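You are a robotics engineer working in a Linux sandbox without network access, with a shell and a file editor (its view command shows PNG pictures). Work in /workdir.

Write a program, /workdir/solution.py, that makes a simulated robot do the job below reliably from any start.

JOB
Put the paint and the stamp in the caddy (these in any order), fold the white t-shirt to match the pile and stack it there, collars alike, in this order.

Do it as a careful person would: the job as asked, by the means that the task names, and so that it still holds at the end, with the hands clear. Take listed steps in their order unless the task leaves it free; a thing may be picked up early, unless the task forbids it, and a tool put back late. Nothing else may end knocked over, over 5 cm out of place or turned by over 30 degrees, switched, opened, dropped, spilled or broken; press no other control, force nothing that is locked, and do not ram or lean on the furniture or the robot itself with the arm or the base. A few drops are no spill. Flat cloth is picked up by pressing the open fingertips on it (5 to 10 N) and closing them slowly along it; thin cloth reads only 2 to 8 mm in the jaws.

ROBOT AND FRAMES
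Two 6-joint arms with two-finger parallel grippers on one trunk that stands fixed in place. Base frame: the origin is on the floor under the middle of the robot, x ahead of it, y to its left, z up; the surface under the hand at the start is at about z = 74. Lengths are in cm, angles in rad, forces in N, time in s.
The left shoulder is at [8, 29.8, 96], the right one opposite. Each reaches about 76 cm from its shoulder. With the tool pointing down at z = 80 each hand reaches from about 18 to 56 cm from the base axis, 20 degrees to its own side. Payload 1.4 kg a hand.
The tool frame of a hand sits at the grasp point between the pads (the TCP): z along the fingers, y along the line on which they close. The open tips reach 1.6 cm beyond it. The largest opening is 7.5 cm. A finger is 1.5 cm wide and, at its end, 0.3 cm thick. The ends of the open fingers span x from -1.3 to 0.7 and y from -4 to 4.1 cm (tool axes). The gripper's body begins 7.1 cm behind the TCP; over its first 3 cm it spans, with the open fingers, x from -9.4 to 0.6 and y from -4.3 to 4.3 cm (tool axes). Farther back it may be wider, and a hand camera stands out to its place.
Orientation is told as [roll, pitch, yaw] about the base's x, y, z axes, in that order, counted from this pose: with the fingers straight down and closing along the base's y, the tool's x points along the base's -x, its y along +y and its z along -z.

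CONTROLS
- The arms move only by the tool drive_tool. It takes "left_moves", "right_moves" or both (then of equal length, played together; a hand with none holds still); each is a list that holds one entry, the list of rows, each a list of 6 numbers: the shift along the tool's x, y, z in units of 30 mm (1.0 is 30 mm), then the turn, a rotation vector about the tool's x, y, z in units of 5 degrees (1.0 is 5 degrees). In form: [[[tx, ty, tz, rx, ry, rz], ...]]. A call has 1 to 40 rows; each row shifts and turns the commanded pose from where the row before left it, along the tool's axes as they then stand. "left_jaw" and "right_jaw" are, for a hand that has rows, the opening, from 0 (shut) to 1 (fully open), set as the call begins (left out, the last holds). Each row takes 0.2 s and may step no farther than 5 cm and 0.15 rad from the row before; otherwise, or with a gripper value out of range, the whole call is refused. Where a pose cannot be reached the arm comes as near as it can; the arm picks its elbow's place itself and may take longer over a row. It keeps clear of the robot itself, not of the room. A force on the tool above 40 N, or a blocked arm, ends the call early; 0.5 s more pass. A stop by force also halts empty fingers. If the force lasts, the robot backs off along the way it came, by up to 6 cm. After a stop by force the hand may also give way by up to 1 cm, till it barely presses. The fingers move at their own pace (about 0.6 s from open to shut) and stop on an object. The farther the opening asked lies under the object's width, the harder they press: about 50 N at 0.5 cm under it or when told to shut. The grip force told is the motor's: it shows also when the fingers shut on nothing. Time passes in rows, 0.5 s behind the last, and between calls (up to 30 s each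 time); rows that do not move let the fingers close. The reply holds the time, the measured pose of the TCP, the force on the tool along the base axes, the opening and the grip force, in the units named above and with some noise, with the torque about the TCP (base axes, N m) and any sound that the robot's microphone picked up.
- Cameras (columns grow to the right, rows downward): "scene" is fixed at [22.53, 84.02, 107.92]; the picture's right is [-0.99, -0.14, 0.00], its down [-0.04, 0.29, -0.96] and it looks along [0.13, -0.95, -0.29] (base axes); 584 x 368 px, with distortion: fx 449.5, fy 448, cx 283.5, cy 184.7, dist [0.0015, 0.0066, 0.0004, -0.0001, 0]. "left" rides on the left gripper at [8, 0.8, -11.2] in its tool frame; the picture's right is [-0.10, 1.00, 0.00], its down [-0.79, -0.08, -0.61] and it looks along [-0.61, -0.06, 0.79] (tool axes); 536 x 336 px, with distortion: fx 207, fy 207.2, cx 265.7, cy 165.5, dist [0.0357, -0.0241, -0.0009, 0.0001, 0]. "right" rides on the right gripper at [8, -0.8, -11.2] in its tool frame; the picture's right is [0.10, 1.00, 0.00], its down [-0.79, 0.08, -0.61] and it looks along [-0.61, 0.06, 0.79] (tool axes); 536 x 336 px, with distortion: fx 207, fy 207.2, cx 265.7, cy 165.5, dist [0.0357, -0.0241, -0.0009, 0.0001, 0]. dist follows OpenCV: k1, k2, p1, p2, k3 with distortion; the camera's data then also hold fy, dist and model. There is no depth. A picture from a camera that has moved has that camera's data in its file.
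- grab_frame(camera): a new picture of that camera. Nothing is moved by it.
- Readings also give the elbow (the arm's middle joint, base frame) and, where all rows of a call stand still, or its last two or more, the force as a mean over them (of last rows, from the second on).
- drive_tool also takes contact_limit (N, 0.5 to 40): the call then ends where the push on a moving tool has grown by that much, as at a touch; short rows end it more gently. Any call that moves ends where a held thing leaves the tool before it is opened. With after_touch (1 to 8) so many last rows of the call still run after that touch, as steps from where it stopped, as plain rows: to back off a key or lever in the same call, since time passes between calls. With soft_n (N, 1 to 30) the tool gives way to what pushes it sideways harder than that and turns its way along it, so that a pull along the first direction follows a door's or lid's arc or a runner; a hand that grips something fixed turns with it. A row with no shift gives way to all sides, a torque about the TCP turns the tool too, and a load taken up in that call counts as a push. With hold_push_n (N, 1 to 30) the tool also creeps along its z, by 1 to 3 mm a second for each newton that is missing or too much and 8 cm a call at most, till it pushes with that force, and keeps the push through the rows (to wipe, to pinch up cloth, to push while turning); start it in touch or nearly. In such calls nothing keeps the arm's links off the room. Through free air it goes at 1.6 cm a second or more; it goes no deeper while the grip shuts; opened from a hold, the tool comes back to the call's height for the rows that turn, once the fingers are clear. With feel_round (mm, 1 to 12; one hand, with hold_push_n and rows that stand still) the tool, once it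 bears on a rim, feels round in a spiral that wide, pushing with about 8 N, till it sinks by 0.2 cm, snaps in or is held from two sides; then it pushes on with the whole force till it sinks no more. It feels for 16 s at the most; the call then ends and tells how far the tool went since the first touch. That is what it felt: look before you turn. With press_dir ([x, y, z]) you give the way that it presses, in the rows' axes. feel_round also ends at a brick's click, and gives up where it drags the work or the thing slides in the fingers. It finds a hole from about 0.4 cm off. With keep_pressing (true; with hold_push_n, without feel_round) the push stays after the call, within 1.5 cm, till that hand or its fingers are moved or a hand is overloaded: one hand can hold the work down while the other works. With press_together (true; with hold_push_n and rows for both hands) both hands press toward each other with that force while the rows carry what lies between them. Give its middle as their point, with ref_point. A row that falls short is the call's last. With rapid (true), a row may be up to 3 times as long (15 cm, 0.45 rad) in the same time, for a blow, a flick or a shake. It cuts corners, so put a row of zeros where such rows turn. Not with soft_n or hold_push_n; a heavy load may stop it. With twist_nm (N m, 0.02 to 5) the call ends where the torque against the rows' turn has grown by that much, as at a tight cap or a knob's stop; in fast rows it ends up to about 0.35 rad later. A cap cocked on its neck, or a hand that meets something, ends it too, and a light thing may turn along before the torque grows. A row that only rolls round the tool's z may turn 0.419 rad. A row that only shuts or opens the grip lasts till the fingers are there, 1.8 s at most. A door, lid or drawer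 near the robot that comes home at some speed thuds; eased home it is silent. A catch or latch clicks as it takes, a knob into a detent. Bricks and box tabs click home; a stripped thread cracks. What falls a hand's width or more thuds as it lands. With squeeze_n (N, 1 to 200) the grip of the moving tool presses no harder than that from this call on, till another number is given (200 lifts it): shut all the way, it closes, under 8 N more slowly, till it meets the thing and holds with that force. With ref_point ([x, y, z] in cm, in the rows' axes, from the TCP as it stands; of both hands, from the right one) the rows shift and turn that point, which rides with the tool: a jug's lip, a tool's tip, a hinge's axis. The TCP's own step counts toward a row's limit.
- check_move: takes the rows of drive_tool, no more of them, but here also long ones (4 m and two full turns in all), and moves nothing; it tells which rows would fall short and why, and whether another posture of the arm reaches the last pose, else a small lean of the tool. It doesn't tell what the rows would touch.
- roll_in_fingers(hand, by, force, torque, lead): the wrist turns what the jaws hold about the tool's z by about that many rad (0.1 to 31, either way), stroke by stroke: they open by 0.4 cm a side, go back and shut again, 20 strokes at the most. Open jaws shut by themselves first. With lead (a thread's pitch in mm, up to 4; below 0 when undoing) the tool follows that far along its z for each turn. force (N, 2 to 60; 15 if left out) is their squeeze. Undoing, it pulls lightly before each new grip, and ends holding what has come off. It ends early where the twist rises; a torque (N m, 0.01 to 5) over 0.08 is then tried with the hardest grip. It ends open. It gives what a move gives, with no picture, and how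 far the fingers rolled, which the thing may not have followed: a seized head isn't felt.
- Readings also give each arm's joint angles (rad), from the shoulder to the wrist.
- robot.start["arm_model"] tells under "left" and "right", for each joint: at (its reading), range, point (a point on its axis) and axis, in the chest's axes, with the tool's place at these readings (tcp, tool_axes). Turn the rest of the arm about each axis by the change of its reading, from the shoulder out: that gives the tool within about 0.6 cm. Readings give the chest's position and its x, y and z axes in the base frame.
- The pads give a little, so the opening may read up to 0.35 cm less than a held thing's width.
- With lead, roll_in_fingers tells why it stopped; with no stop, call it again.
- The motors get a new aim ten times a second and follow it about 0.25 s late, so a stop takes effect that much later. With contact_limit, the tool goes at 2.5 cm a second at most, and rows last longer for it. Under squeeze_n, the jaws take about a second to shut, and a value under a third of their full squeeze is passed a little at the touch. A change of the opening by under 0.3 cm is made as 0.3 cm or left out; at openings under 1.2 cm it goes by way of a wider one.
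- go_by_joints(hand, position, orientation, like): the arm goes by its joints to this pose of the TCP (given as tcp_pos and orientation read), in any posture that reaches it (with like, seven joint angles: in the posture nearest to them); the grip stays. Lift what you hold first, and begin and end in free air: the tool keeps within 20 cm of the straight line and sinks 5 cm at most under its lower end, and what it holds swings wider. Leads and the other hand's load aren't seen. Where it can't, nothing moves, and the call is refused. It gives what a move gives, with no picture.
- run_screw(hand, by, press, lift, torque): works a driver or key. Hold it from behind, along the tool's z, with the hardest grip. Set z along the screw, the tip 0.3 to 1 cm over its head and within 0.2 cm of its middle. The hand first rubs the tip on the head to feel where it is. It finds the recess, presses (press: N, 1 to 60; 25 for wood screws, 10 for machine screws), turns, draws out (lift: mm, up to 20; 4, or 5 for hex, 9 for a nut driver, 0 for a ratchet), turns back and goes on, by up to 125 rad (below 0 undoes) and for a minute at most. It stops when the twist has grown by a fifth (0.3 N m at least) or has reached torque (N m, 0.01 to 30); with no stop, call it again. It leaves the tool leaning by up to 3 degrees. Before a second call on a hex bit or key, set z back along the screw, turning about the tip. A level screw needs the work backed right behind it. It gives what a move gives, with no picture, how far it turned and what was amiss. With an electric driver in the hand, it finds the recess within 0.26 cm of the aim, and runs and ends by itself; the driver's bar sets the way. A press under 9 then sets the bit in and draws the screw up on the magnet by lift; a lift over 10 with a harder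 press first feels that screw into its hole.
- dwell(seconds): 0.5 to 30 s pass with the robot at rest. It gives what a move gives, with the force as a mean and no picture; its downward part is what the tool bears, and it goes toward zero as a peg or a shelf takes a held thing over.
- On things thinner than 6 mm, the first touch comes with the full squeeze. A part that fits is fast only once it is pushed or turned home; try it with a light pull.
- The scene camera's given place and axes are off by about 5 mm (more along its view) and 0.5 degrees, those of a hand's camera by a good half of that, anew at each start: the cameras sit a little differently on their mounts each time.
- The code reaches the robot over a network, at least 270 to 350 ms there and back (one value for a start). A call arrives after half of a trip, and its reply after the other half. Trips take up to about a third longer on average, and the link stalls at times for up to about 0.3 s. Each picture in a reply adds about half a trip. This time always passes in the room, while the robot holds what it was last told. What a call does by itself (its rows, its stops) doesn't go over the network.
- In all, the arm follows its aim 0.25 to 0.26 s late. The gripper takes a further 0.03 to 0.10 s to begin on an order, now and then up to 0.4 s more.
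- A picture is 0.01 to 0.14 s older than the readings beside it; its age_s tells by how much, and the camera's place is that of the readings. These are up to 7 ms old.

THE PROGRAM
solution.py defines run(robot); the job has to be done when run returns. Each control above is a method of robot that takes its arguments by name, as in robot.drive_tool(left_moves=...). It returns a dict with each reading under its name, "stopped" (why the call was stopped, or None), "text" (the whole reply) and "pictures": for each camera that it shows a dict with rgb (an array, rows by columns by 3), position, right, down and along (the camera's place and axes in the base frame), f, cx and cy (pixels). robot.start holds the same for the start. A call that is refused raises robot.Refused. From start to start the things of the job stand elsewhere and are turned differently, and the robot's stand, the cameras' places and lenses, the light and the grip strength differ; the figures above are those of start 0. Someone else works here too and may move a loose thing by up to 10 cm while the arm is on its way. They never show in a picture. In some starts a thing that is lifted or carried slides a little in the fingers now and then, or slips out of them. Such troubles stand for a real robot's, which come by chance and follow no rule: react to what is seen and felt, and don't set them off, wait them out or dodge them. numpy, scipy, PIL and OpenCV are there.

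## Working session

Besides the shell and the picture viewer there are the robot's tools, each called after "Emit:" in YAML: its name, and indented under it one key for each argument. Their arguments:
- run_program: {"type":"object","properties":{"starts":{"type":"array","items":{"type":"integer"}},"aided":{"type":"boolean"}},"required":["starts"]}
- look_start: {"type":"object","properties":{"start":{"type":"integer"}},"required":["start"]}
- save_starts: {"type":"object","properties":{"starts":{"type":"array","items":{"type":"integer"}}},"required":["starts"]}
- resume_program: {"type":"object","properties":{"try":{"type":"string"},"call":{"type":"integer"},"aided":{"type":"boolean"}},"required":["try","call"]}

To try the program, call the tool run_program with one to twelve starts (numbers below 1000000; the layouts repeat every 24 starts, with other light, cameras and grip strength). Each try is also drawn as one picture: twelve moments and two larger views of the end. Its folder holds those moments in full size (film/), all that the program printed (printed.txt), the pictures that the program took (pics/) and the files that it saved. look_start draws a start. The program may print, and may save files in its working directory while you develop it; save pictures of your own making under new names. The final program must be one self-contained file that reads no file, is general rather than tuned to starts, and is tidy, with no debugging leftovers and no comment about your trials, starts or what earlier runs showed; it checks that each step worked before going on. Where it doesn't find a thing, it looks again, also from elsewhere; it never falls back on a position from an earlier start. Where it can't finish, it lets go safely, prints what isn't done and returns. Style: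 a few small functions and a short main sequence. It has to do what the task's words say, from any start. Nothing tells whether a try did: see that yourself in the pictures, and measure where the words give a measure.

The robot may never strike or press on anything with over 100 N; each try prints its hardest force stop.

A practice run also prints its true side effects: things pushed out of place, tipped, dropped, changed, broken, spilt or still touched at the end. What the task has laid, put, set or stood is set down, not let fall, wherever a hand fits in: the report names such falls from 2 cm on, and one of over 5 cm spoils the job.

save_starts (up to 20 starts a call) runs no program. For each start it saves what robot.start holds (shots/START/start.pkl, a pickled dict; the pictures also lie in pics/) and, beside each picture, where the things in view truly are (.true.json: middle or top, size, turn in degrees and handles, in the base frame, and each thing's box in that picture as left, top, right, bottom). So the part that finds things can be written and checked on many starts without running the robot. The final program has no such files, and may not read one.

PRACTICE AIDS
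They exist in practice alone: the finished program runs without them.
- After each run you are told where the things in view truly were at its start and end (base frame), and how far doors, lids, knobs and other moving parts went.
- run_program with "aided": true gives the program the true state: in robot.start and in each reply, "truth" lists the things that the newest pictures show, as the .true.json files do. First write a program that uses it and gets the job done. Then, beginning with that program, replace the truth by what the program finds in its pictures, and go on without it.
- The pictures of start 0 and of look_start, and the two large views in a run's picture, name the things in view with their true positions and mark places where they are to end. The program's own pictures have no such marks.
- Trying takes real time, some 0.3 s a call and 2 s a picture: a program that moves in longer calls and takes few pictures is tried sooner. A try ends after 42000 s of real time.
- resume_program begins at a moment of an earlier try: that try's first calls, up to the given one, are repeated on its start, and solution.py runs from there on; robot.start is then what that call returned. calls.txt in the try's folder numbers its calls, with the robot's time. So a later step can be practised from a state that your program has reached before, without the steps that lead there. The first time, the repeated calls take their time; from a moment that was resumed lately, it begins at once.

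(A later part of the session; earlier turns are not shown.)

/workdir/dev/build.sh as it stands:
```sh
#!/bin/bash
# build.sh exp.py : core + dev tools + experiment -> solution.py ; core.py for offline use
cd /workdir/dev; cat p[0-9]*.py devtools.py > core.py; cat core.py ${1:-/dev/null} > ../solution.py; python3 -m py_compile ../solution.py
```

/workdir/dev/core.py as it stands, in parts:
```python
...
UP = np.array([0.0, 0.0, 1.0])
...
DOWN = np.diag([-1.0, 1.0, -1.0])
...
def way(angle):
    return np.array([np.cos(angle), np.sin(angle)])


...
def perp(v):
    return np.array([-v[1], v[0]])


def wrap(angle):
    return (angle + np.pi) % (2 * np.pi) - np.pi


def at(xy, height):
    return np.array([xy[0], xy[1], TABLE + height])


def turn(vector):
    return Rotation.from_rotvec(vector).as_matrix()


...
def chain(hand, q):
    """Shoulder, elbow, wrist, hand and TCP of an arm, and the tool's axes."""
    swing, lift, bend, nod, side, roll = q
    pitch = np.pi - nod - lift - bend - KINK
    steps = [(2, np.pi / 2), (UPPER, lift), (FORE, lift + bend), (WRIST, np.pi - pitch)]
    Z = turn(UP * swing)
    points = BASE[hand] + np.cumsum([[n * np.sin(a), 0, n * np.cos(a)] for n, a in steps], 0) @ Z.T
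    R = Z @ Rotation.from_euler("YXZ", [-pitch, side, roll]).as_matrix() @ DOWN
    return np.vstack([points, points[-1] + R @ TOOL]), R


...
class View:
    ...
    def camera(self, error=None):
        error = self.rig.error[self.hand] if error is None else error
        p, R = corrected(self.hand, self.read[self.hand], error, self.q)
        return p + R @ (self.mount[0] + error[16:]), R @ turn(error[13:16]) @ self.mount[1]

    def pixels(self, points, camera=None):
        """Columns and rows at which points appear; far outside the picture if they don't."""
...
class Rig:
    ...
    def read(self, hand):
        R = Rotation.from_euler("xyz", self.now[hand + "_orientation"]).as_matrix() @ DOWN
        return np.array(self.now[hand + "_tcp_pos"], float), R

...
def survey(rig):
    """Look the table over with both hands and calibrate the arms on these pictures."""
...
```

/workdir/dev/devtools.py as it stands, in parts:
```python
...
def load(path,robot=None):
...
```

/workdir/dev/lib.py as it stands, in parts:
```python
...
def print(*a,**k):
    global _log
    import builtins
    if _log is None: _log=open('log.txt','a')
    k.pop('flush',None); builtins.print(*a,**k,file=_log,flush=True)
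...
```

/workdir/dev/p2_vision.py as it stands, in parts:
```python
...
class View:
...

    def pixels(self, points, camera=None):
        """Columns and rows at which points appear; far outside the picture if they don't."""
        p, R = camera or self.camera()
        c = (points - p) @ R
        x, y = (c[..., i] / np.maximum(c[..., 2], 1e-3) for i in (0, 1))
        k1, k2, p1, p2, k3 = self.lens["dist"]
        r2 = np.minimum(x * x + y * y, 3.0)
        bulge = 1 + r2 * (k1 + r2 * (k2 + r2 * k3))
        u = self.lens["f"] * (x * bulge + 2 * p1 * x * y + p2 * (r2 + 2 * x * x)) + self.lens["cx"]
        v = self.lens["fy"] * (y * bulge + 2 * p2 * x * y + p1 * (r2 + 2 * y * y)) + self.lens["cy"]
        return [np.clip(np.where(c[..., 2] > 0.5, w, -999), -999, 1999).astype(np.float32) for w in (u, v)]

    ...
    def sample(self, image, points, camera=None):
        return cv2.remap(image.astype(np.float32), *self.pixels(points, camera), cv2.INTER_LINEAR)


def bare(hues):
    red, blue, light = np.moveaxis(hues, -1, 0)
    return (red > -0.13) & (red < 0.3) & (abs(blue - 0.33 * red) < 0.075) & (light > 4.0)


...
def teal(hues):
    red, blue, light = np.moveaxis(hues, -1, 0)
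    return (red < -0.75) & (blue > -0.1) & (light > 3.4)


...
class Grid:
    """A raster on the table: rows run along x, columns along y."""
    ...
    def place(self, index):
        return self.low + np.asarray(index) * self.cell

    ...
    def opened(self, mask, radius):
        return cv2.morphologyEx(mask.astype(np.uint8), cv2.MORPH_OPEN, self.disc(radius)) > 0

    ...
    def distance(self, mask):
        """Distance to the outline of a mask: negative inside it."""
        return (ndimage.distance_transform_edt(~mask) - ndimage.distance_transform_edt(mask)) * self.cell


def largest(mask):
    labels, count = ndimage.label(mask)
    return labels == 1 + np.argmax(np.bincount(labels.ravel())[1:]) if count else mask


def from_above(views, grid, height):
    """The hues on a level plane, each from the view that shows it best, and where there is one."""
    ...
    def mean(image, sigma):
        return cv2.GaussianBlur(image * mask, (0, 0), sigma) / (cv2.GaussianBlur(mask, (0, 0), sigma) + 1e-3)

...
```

View /workdir/dev/v.png

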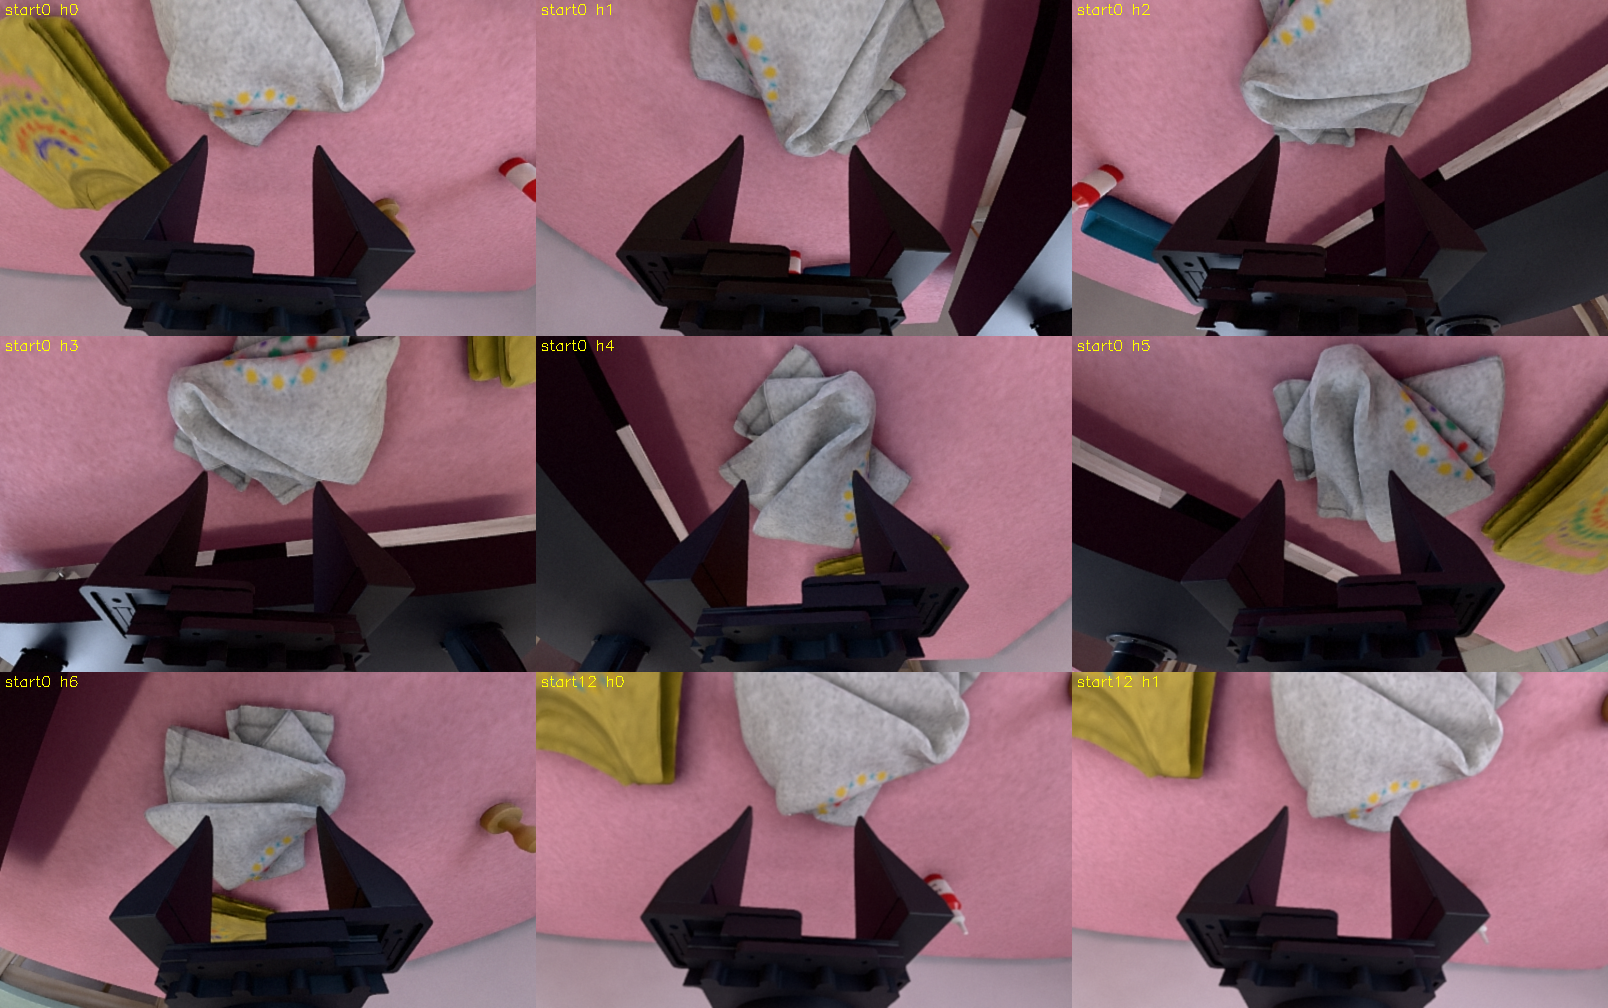

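```bash
cd /workdir/dev; cat top.py; cat > lay.py <<'E'
import json,glob,numpy as np,cv2,pickle
S=3.0
def px(p): return (int((70-p[1])*S),int((90-p[0])*S))
tiles=[];ALL={}
for s in range(24):
    T={}
    for f in glob.glob(f'/workdir/shots/{s}/pics/*.true.json'):
        for t in json.load(open(f))['things']:
            if 'centre' in t: T[t['name']+(str(int(t['centre'][2]>76)) if 'yellow' in t['name'] else '')]=t
    ALL[s]=T
    im=np.full((int(100*S),int(155*S),3),255,'u1')
    for b in((6,30),(6,-30)):
        cv2.circle(im,px(b),int(52*S),(200,200,200),1);cv2.circle(im,px(b),int(65*S),(150,150,150),1)
    cv2.rectangle(im,px((16,43.5)),px((-10,-43.5)),(60,60,60),-1)
    for n,t in T.items():
        if 'white' in n:
            cv2.polylines(im,[np.array([px(c) for c in t['corners']])],True,(0,0,0),1); cv2.line(im,px(t['centre']),px(t['neck']),(0,0,0),1); continue
        a=np.radians(t['yaw']);R=np.array([[np.cos(a),-np.sin(a)],[np.sin(a),np.cos(a)]])
        c=np.array(t['centre'][:2]);h=np.array(t['size'][:2])/2
        col={'p':(0,0,255),'s':(0,100,160),'c':(160,130,0),'f':(0,200,220)}[n[0]]
        cv2.fillPoly(im,[np.array([px(c+R@(h*k)) for k in([1,1],[1,-1],[-1,-1],[-1,1])])],col)
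        if n[0]=='f': cv2.circle(im,px(c+R@[0,9]),4,(0,0,0),1)
    for x in range(20,90,10):
        for y in range(-70,70,10): cv2.circle(im,px((x,y)),0,(0,0,0),-1)
    cv2.putText(im,str(s),(5,20),0,.7,(0,0,255),2); cv2.rectangle(im,(0,0),(im.shape[1]-1,im.shape[0]-1),(0,0,0))
    tiles.append(im)
pickle.dump(ALL,open('layouts.pkl','wb'))
cv2.imwrite('v.png',np.vstack([np.hstack(tiles[i:i+4]) for i in range(0,24,4)]))
E
python3 lay.py
```

```text
import pickle,cv2,numpy as np,json,glob
def proj(cam,P):
    d=P-cam['position']
    x=d@cam['right'];y=d@cam['down'];z=d@cam['along']
    zz=np.maximum(z,1e-3)
    a=x/zz;b=y/zz
    r2=a*a+b*b
    k1,k2,p1,p2,k3=cam['dist']
    s=1+k1*r2+k2*r2*r2+k3*r2**3
    u=a*s+2*p1*a*b+p2*(r2+2*a*a); v=b*s+p1*(r2+2*b*b)+2*p2*a*b
    u=cam['f']*u+cam['cx'];v=cam['fy']*v+cam['cy']
    bad=(z<1)|(r2>2.6)
    u[bad]=-99;v[bad]=-99
    return u,v
S=2.2
xs=np.arange(100,-20,-1/S);ys=np.arange(80,-100,-1/S)
X,Y=np.meshgrid(xs,ys,indexing='ij')
P=np.stack([X,Y,0*X+74],-1)
ims=[]
for s in range(24):
    d=pickle.load(open(f'shots/{s}/start.pkl','rb'))
    out=np.zeros(X.shape+(3,),np.uint8)
    for c in ['scene','left','right']:
        cam=d['pictures'][c]
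        u,v=proj(cam,P)
        im=cv2.remap(cam['rgb'],u.astype('f4'),v.astype('f4'),cv2.INTER_LINEAR)
        m=im.max(-1)>70
        out[m]=im[m]
    def px(x,y): return (int((80-y)*S),int((100-x)*S))
    for sy in(30,-30):
        cv2.circle(out,px(6,sy),4,(255,255,255),-1)
        cv2.circle(out,px(6,sy),int(50*S),(0,255,0),1)
    cv2.putText(out,str(s),(5,20),0,0.7,(255,255,0),2)
    ims.append(out)
cv2.imwrite('dev/top.png',np.vstack([np.hstack(ims[i*4:i*4+4]) for i in range(6)])[:,:,::-1])
```

View /workdir/dev/v.png

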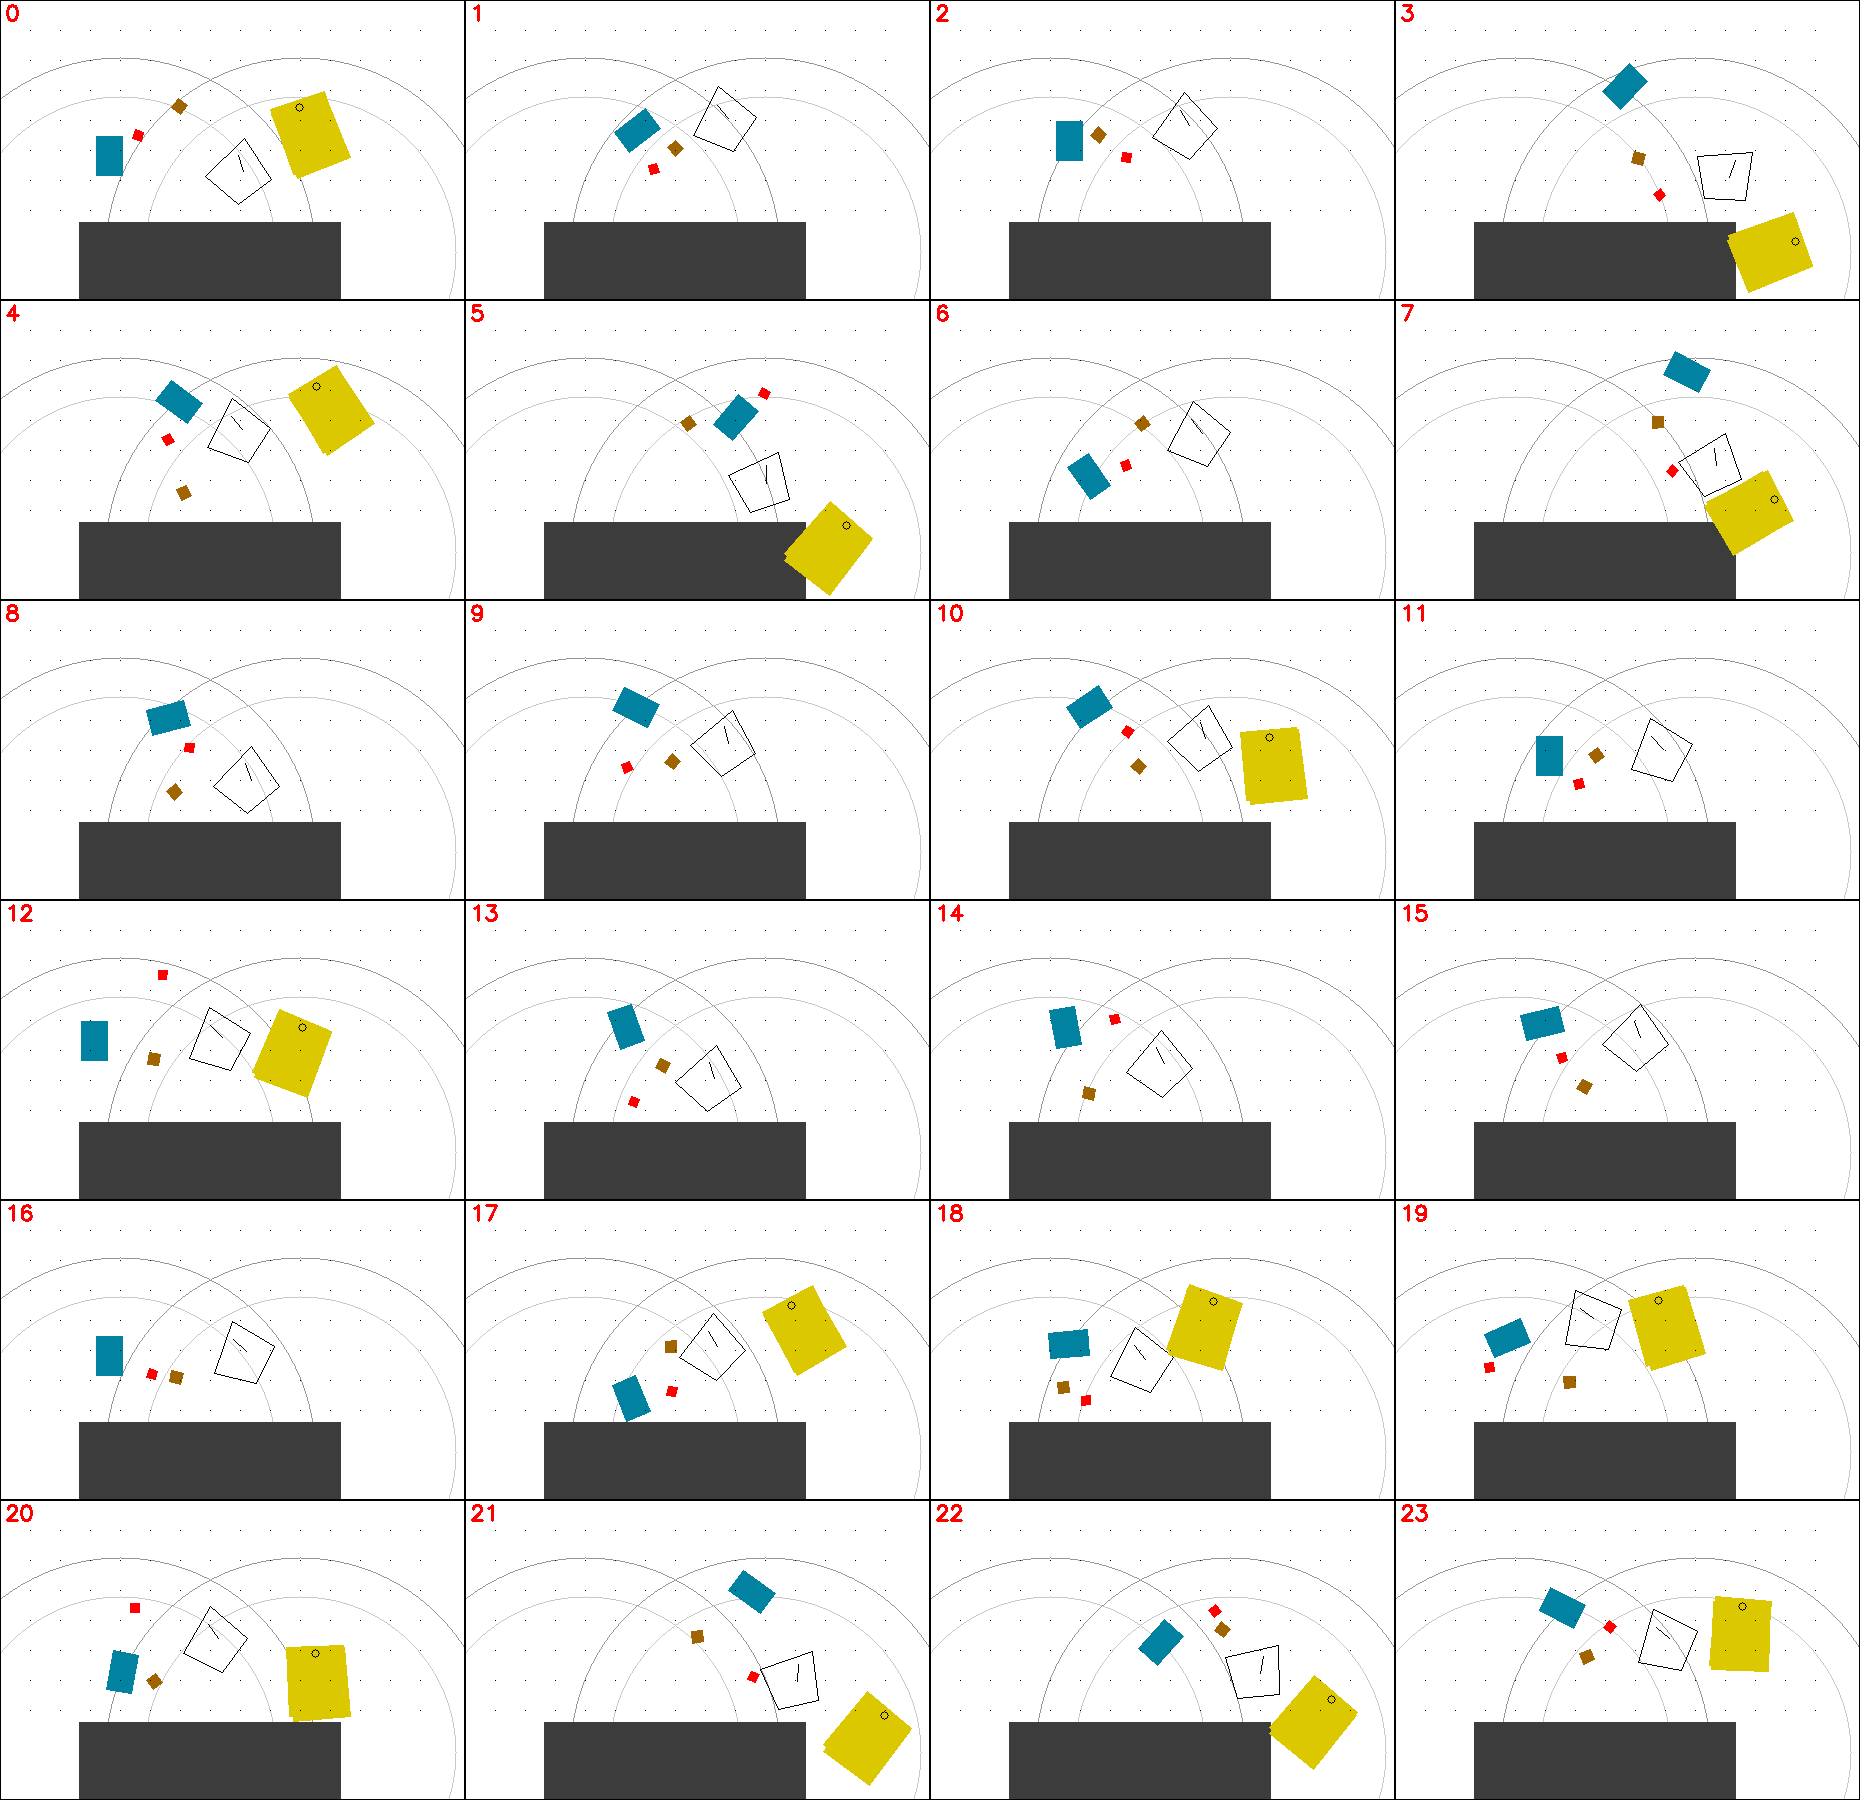

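```bash
cd /workdir/dev; cat > t1.py <<'E'
from core import *
import pickle
L=pickle.load(open('layouts.pkl','rb'))
rows=[]
for s in (0,19,3,7,22):
    rig,views=load(f'../runs/008_start{s}/survey.pkl')
    row=[]
    for n in('paint','stamp','caddy'):
        c=np.array(L[s][n]['centre'])
        good=[]
        for v in views:
            u,w=v.pixels(c)
            if 30<u<506 and 30<w<306 and v.clear[int(w),int(u)]: good.append((np.linalg.norm(v.camera()[0]-c),id(v),v,u,w))
        good.sort()
        for g in (good*3)[:3 if n!='caddy' else 2]:
            d,_,v,u,w=g; r=int(207*7/d*1.2)
            im=cv2.getRectSubPix(np.ascontiguousarray(v.lens['rgb'][...,::-1]),(2*r,2*r),(float(u),float(w)))
            row.append(cv2.resize(im,(200,200),interpolation=cv2.INTER_CUBIC))
        print(s,n,len(good))
    rows.append(np.hstack(row))
cv2.imwrite('v.png',np.vstack(rows))
E
python3 t1.py | tr '\n' ';'
```

```text
0 paint 4;0 stamp 9;0 caddy 5;19 paint 4;19 stamp 6;19 caddy 5;3 paint 3;3 stamp 9;3 caddy 10;7 paint 3;7 stamp 6;7 caddy 4;22 paint 3;22 stamp 6;22 caddy 10;
```

View /workdir/dev/v.png

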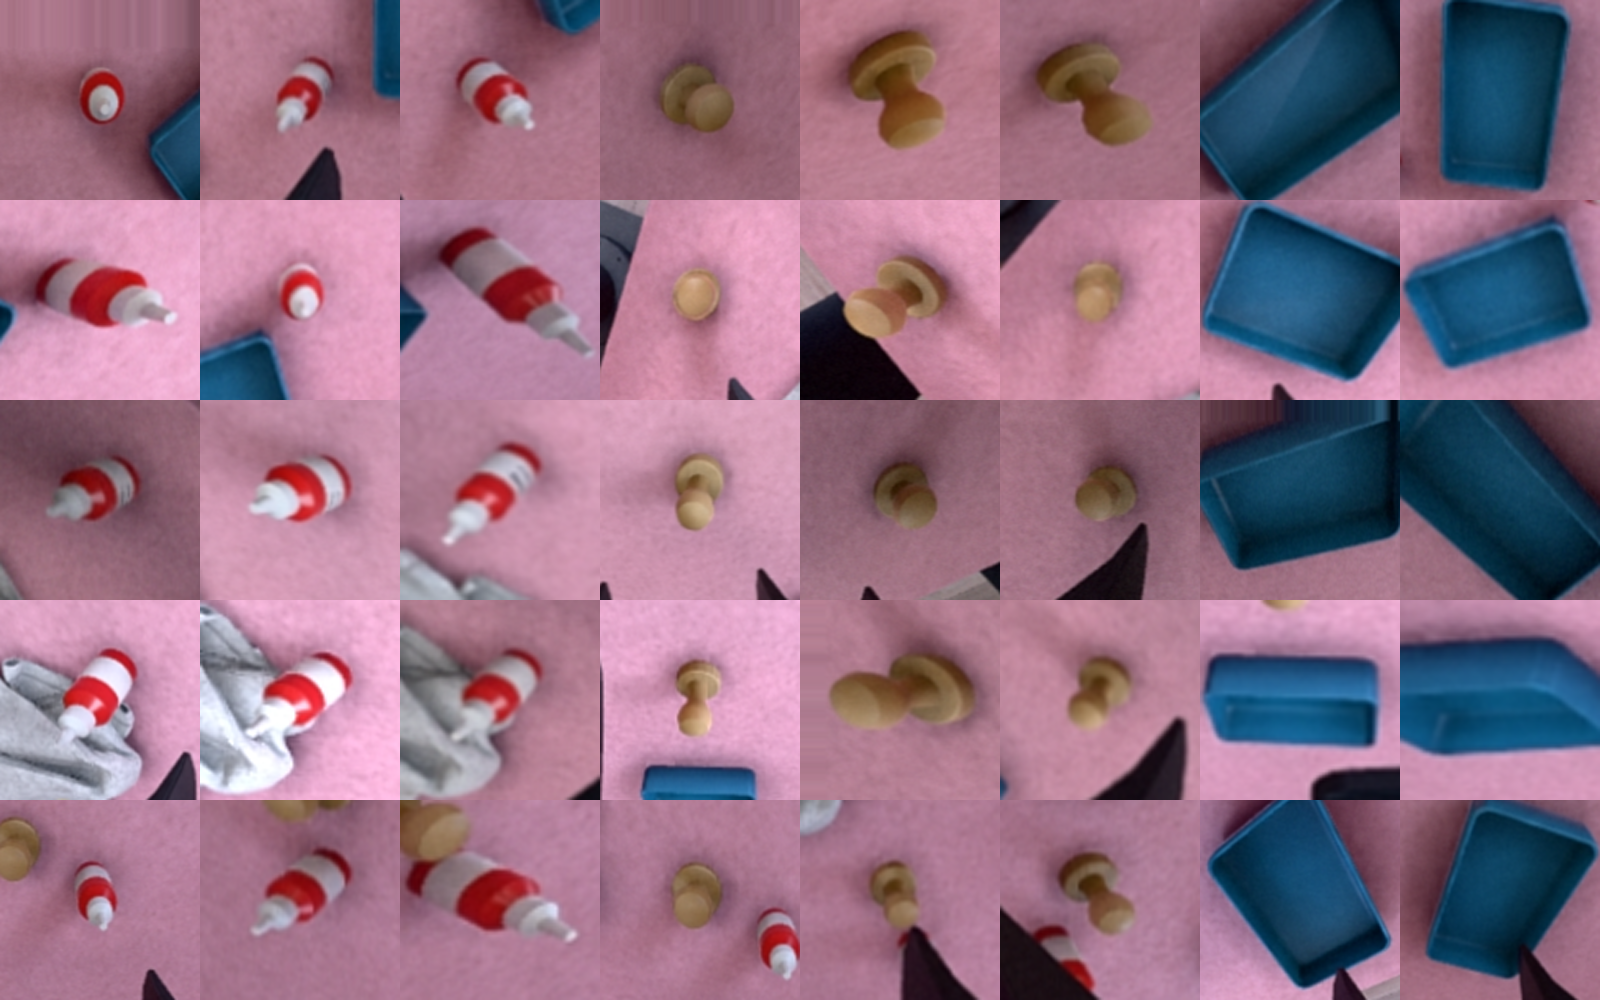

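```bash
cd /workdir/dev; python3 - <<'E'
import re
s=open('p1_geom.py').read()
s=s.replace('''    return Rotation.from_rotvec(vector).as_matrix()
''','''    return cv2.Rodrigues(np.asarray(vector, float))[0]
''')
s=s.replace('''R = Z @ Rotation.from_euler("YXZ", [-pitch, side, roll]).as_matrix() @ DOWN''','''R = Z @ turn([0, -pitch, 0]) @ turn([side, 0, 0]) @ turn([0, 0, roll]) @ DOWN''')
open('p1_geom.py','w').write(s)
E
cat > p5_things.py <<'E'


# ---------------------------------------------------------------- finding the rigid things

def rounded_box(half_length, half_width, corner, height):
    arcs = np.arange(0.1, 6.3, np.pi / 12)
    outline = np.sign(way(arcs).T) * [half_length - corner, half_width - corner] + corner * way(arcs).T
    return np.column_stack([outline, np.full(len(arcs), height)])


def turned_shape(*rings):
    return np.vstack([rounded_box(radius, radius, radius, height) for radius, height in rings])


class Kind:
    """What a thing looks like: its colour, the hull of its coloured parts, its half width and height."""

    def __init__(self, name, colour, hull, radius, height, grip=None):
        self.name, self.colour, self.hull = name, colour, hull
        self.radius, self.height, self.grip = radius, height, grip


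PAINT = Kind("paint", scarlet, turned_shape((1.5, 0), (1.5, 5.3), (1.0, 6.3)), 1.5, 9.4, grip=3.0)
STAMP = Kind("stamp", wooden, turned_shape((1.9, 0), (1.9, 1.3), (1.4, 5), (0.8, 6.1)), 1.9, 6.2, grip=2.8)
CADDY = Kind("caddy", teal, np.vstack([rounded_box(6.3, 4.05, 1, 0), rounded_box(6.5, 4.25, 1, 3.5)]), 4.25, 3.5)
PILE = Kind("pile", yellow, np.vstack([rounded_box(11.5, 9.5, 0.7, h) for h in (0.3, 3.9)]), 9.5, 4.2)


class Thing:
    """A rigid thing where it was seen: the middle of its footprint and the heading of its long side."""

    def __init__(self, kind, place, lying=False):
        self.kind, self.xy, self.yaw, self.lying = kind, np.array(place[:2]), place[2], lying
        self.stretch = np.array([*place[3:], 1, 1, 1])[:3]
        self.misfit = np.inf

    def hull(self):
        points = self.kind.hull * self.stretch
        if self.lying:
            points = (points - 3.1 * UP) @ turn([0, -np.pi / 2, 0]) + self.kind.radius * UP
        return points @ turn(-UP * self.yaw) + at(self.xy, 0)

    def posts(self):
        """Upright cylinders (x, y, radius, height) that stand for it as an obstacle."""
        kind = self.kind
        if kind.grip and not self.lying:
            return [(*self.xy, kind.radius, kind.height)]
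        half = (4.7, 2) if self.lying else np.abs(kind.hull[:, :2]).max(0)
        spots = [(a * (half[0] - 2), b * (half[1] - 2)) for a in (-1, -0.5, 0, 0.5, 1) for b in (-1, 0, 1)]
        return [(*(self.xy + a * way(self.yaw) + b * perp(way(self.yaw))), 2.2, min(kind.height, 4.2)) for a, b in spots]


def likely_place(views, kind, table):
    """Where most views show the colour of a kind, with little of it round about."""
    points, votes, count = table.grid.points(min(0.6 * kind.height, 4.5)), 0.0, 0.3
    for view in views:
        votes = votes + view.sample(kind.colour(view.hues()) & (view.clear > 0), points)
        count = count + view.sample(view.clear, points)
    spread = kind.radius / table.grid.cell
    score = cv2.GaussianBlur(votes / count, (0, 0), 0.6 * spread) - cv2.GaussianBlur(votes / count, (0, 0), 2.5 * spread)
    score = score * (table.inside > 1)
    return table.grid.place(np.unravel_index(np.argmax(score), score.shape)) if score.max() > 0.08 else None


def tangents(view, kind, xy):
    """Directions in the picture and how far the thing near xy reaches along them, where its edge is in sight."""
    hues = view.hues()
    mask = cv2.morphologyEx((kind.colour(hues) & (view.clear > 0)).astype(np.uint8), cv2.MORPH_OPEN, np.ones((3, 3)))
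    reach = 4.5 if kind.grip else kind.radius
    near = np.column_stack(view.pixels(turned_shape((reach, 0), (reach, min(kind.height, 6))) + at(xy, 0)))
    if np.abs(near).max() >= 999:
        return None
    region = cv2.fillConvexPoly(np.zeros_like(mask), cv2.convexHull(near.astype(np.int32)), 1) > 0
    labels = cv2.connectedComponents(mask)[1]
    within = np.bincount(labels[region], minlength=labels.max() + 1) * (np.arange(labels.max() + 1) > 0)
    keep = (within > max(15, 0.05 * within.max())) & (within > (0.5 if kind.grip else 0) * np.bincount(labels.ravel()))
    pixels = np.argwhere(keep[labels])[:, ::-1]
    if not len(pixels):
        return None
    hidden = (view.clear == 0) | (hues[..., 2] < 3.3) | (teal(hues) & (kind is not CADDY))
    hidden = cv2.dilate(hidden.astype(np.uint8), np.ones((7, 7))) > 0
    corners = cv2.convexHull(pixels.astype(np.int32))[:, 0]
    directions = way(np.arange(24) * np.pi / 12).T
    ends = corners[np.argmax(corners @ directions.T, 0)]
    seen = ~hidden[ends[:, 1], ends[:, 0]]
    return (directions[seen], (ends * directions).sum(1)[seen] + 0.5) if seen.sum() >= 5 else None


def find(views, kind, table):
    """The place at which a kind's hull fits its outline in the views best; None if it isn't in sight."""
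    xy = likely_place(views, kind, table)
    sights = [(v, v.camera(), tangents(v, kind, xy)) for v in views] if xy is not None else []
    sights = [s for s in sights if s[2] is not None]
    if not sights:
        return None

    def misfit(place, lying):
        hull = Thing(kind, place, lying).hull()
        gaps = [((np.column_stack(view.pixels(hull, camera, float)) @ directions.T).max(0) - ends) / 207
                * min(np.linalg.norm(hull[0] - camera[0]), 30) for view, camera, (directions, ends) in sights]
        return np.concatenate(gaps + [np.array(place[3:]) - 1])

    starts = [(yaw, bool(kind.grip)) for yaw in np.arange(0, 6, 1.57) / (1 if kind.grip else 2)]
    found = []
    for yaw, lying in [(0.0, False)] * bool(kind.grip) + starts:
        fit = least_squares(misfit, [*xy, yaw] + [1, 1, 1] * (kind is PILE), args=(lying,), loss="soft_l1",
                            f_scale=0.2, max_nfev=25, ftol=1e-3)
        found.append(Thing(kind, fit.x, lying))
        found[-1].misfit = np.mean(np.minimum(np.abs(fit.fun), 1.5)) + 0.08 * lying
    return min(found, key=lambda thing: thing.misfit)


class Table:
    """The table top as far as it was seen: how far inside its edge each place lies."""

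    def __init__(self, views):
        self.grid = Grid((-15, -90), (90, 65), 0.5)
        hues, seen = from_above(views, self.grid, 0)
        cells = np.argwhere(largest(self.grid.opened(bare(hues) & seen, 1.5)))
        top = cv2.fillConvexPoly(np.zeros(seen.shape, np.uint8), cv2.convexHull(cells[:, ::-1].astype(np.int32)), 1)
        self.inside = -self.grid.distance(np.pad(top[1:-1, 1:-1], 1) > 0)
E
sed -i 's/def pixels(self, points, camera=None):/def pixels(self, points, camera=None, kind=np.float32):/; s/-999, 1999).astype(np.float32) for w/-999, 1999).astype(kind) for w/' p2_vision.py
./build.sh; cat > t2.py <<'E'
from core import *
import pickle,time
L=pickle.load(open('layouts.pkl','rb'))
for s in (0,19,3,5,7,21,22):
    rig,views=load(f'../runs/008_start{s}/survey.pkl')
    t=time.time();table=Table(views)
    for k in(PAINT,STAMP,CADDY,PILE):
        th=find(views,k,table); T=L[s][k.name if k is not PILE else 'folded yellow t-shirt1']
        print(s,k.name,th and (th.xy-T['centre'][:2],round(np.degrees(wrap(2*(th.yaw-np.radians(T['yaw']+90)))/2)) if not k.grip else '',th.lying,round(th.misfit,2),th.stretch*[23,19,3.9] if k is PILE else ''),round(time.time()-t,1))
E
python3 t2.py
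```

```text
0 paint (array([-0.07,  0.15]), '', False, np.float64(0.66), '') 0.8
0 stamp (array([-0.03, -0.25]), '', False, np.float64(0.29), '') 1.4
0 caddy (array([-0.12,  0.16]), 0, False, np.float64(0.22), '') 1.9
0 pile (array([-0.34,  0.06]), 0, False, np.float64(0.34), array([19.91, 16.95,  3.48])) 2.5
19 paint (array([-0.4 ,  0.13]), '', False, np.float64(0.76), '') 0.8
19 stamp (array([-0.68, -0.08]), '', False, np.float64(0.39), '') 1.3
19 caddy (array([-0.34,  0.09]), -1, False, np.float64(0.25), '') 1.8
19 pile (array([-0.45, -0.1 ]), -1, False, np.float64(0.35), array([19.65, 17.23,  2.94])) 2.5
3 paint (array([-0.58, -0.43]), '', False, np.float64(0.72), '') 0.8
3 stamp (array([-0.37, -0.38]), '', False, np.float64(0.48), '') 1.3
3 caddy (array([-0.23, -0.19]), 1, False, np.float64(0.29), '') 1.8
3 pile (array([ 1.09, -4.64]), -87, False, np.float64(0.28), array([17.36, 11.76,  3.75])) 2.3
5 paint (array([-0.41, -0.23]), '', False, np.float64(0.7), '') 0.8
5 stamp (array([-0.21, -0.04]), '', False, np.float64(0.34), '') 1.2
5 caddy (array([-0.27, -0.31]), -1, False, np.float64(0.29), '') 1.7
5 pile (array([ 5.33, -6.47]), -6, False, np.float64(0.45), array([ 4.86, 15.48,  2.74])) 2.2
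7 paint (array([-0.27, -0.33]), '', False, np.float64(0.68), '') 0.7
7 stamp (array([-0.28, -0.44]), '', False, np.float64(0.43), '') 1.2
7 caddy (array([-0.12, -0.37]), -1, False, np.float64(0.26), '') 1.6
7 pile (array([ 0.42, -1.38]), -3, False, np.float64(0.53), array([18.04, 16.4 ,  2.93])) 2.2
21 paint (array([-0.35, -0.34]), '', False, np.float64(0.58), '') 0.8
21 stamp (array([-0.3 , -0.22]), '', False, np.float64(0.33), '') 1.3
21 caddy (array([-0.36, -0.28]), -1, False, np.float64(0.29), '') 1.7
21 pile (array([-0.33, -0.01]), 88, False, np.float64(0.38), array([17.55, 19.76,  3.74])) 2.2
22 paint (array([ 0.04, -0.35]), '', False, np.float64(0.76), '') 0.8
22 stamp (array([-0.04, -0.28]), '', False, np.float64(0.22), '') 1.3
22 caddy (array([-0.22, -0.21]), -1, False, np.float64(0.24), '') 1.8
22 pile (array([ 4.06, -3.56]), -86, False, np.float64(0.44), array([16.91,  9.89,  2.92])) 2.4
```

```bash
cd /workdir/dev; cat > t3.py <<'E'
from core import *
import pickle,time
rows=[]
for s in (0,19,21):
    rig,views=load(f'../runs/008_start{s}/survey.pkl')
    table=Table(views);row=[]
    for k in(PAINT,STAMP,PILE):
        th=find(views,k,table); c=at(th.xy,k.height/2); n=0
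        for v in views:
            if tangents(v,k,th.xy) is None or n>=(3 if k is PILE else 2): continue
            u,w=v.pixels(c); d=np.linalg.norm(v.camera()[0]-c); r=int(207*(7 if k.grip else 18)/d*1.2); Z=260/(2*r)
            im=np.ascontiguousarray(v.lens['rgb'][...,::-1]).copy(); m=k.colour(v.hues())
            M=np.array([[Z,0,130-Z*u],[0,Z,130-Z*w]],float)
            im=cv2.warpAffine(im,M,(260,260),flags=cv2.INTER_CUBIC); m=cv2.warpAffine(m.astype('f4'),M,(260,260))>.5
            cv2.drawContours(im,cv2.findContours(m.astype('u1'),cv2.RETR_LIST,1)[0],-1,(255,0,0),1)
            P=np.column_stack(v.pixels(th.hull()))*Z+M[:,2]
            cv2.polylines(im,[cv2.convexHull(P.astype('i4'))],True,(0,255,0),1); row.append(im); n+=1
    row+=[np.zeros((260,260,3),'u1')]*(7-len(row)); rows.append(np.hstack(row))
cv2.imwrite('v.png',np.vstack(rows))
E
python3 t3.py
```

```text
(no output)
```

View /workdir/dev/v.png

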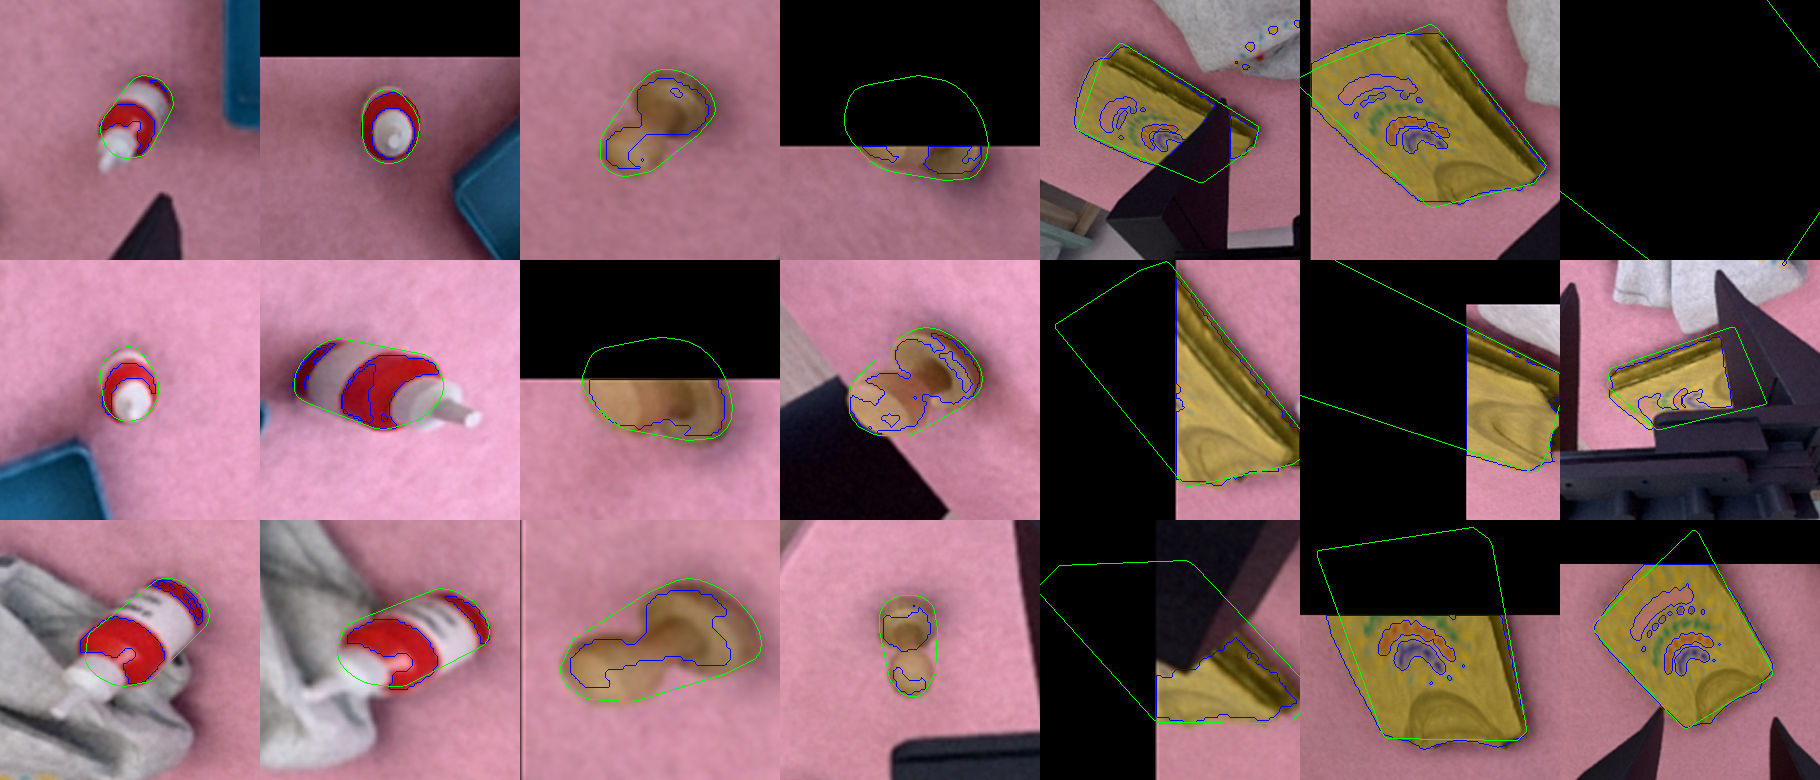

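```bash
cd /workdir/dev; cat > t4.py <<'E'
from core import *
import pickle,time
L=pickle.load(open('layouts.pkl','rb'))
def pc(a): return np.percentile(a,[1,10,50,90,99],axis=0).T.round(2).tolist()
acc={}
for s in (0,19,3,5,7,21,22):
    rig,views=load(f'../runs/008_start{s}/survey.pkl')
    table=Table(views)
    st=find(views,STAMP,table);pa=find(views,PAINT,table);ca=find(views,CADDY,table);pi=find(views,PILE,table)
    for name,th,P in(('stampbase',st,turned_shape((1.4,0.3),(1.4,1))),('knob',st,turned_shape((.9,4.3),(.9,5.3))),('red',pa,turned_shape((1.1,4.6),(1.1,4.9))),('caddy',ca,rounded_box(5.5,3.3,1,2))):
        for v in views:
            Q=np.column_stack(v.pixels(P@turn(-UP*th.yaw)+at(th.xy,0)))
            if abs(Q).max()>900: continue
            m=cv2.fillConvexPoly(np.zeros(v.clear.shape,'u1'),cv2.convexHull(Q.astype('i4')),1)&v.clear
            acc.setdefault(name,[]).append(v.hues()[m>0][::3])
    g=table.grid; hues,seen=from_above(views,g,0)
    ok=(table.inside>3)&seen&(g.xy[...,0]>22)
    for th,r in((st,14),(pa,16),(ca,16),(pi,26)): ok&=np.linalg.norm(g.xy-th.xy,axis=-1)>r
    ok&=np.linalg.norm(g.xy-L[s]['white t-shirt']['centre'][:2],axis=-1)>22
    acc.setdefault('table',[]).append(hues[ok])
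    hues,seen=from_above(views,g,3.5)
    acc.setdefault('pile',[]).append(hues[seen&(np.linalg.norm(g.xy-pi.xy,axis=-1)<7)])
    acc.setdefault('shirt',[]).append(hues[seen&(np.linalg.norm(g.xy-L[s]['white t-shirt']['centre'][:2],axis=-1)<6)])
im=np.full((700,1000,3),255,'u1')
for (k,v),c in zip(acc.items(),[(0,100,160),(0,160,255),(0,0,255),(160,130,0),(200,100,255),(0,200,200),(90,90,90)]):
    v=np.vstack(v); print(k,pc(v))
    for r,b,l in v[np.random.permutation(len(v))[:4000]]: cv2.circle(im,(int(500+r*250),int(250-b*250)),1,c,-1)
for a in np.arange(-2,2,.5): cv2.line(im,(int(500+a*250),0),(int(500+a*250),700),(200,200,200));cv2.line(im,(0,int(250-a*250)),(1000,int(250-a*250)),(200,200,200))
cv2.imwrite('v.png',im)
E
python3 t4.py
```

```text
stampbase [[-0.18, -0.14, -0.06, 0.13, 0.26], [-1.42, -0.91, -0.56, -0.41, -0.26], [4.24, 4.46, 4.74, 5.07, 5.29]]
knob [[-0.18, -0.15, -0.08, 0.11, 0.23], [-0.99, -0.76, -0.51, -0.4, -0.26], [4.47, 4.69, 4.93, 5.2, 5.33]]
red [[-0.37, -0.31, 1.24, 1.85, 2.07], [-0.29, -0.14, -0.04, 0.21, 0.45], [4.64, 4.82, 5.06, 5.38, 5.52]]
caddy [[-2.57, -2.22, -1.8, -1.34, -1.06], [0.14, 0.17, 0.2, 0.23, 0.27], [3.89, 4.23, 4.6, 4.83, 5.02]]
table [[-0.04, -0.01, 0.01, 0.02, 0.03], [-0.03, -0.01, 0.0, 0.02, 0.03], [4.98, 5.07, 5.18, 5.38, 5.55]]
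pile [[-0.57, -0.26, -0.21, -0.05, 0.12], [-1.33, -1.16, -0.96, -0.29, 0.13], [4.6, 4.78, 4.99, 5.13, 5.24]]
shirt [[-0.48, -0.37, -0.35, -0.31, 0.1], [-0.53, -0.13, -0.11, -0.08, -0.01], [4.31, 4.83, 5.11, 5.29, 5.46]]
```

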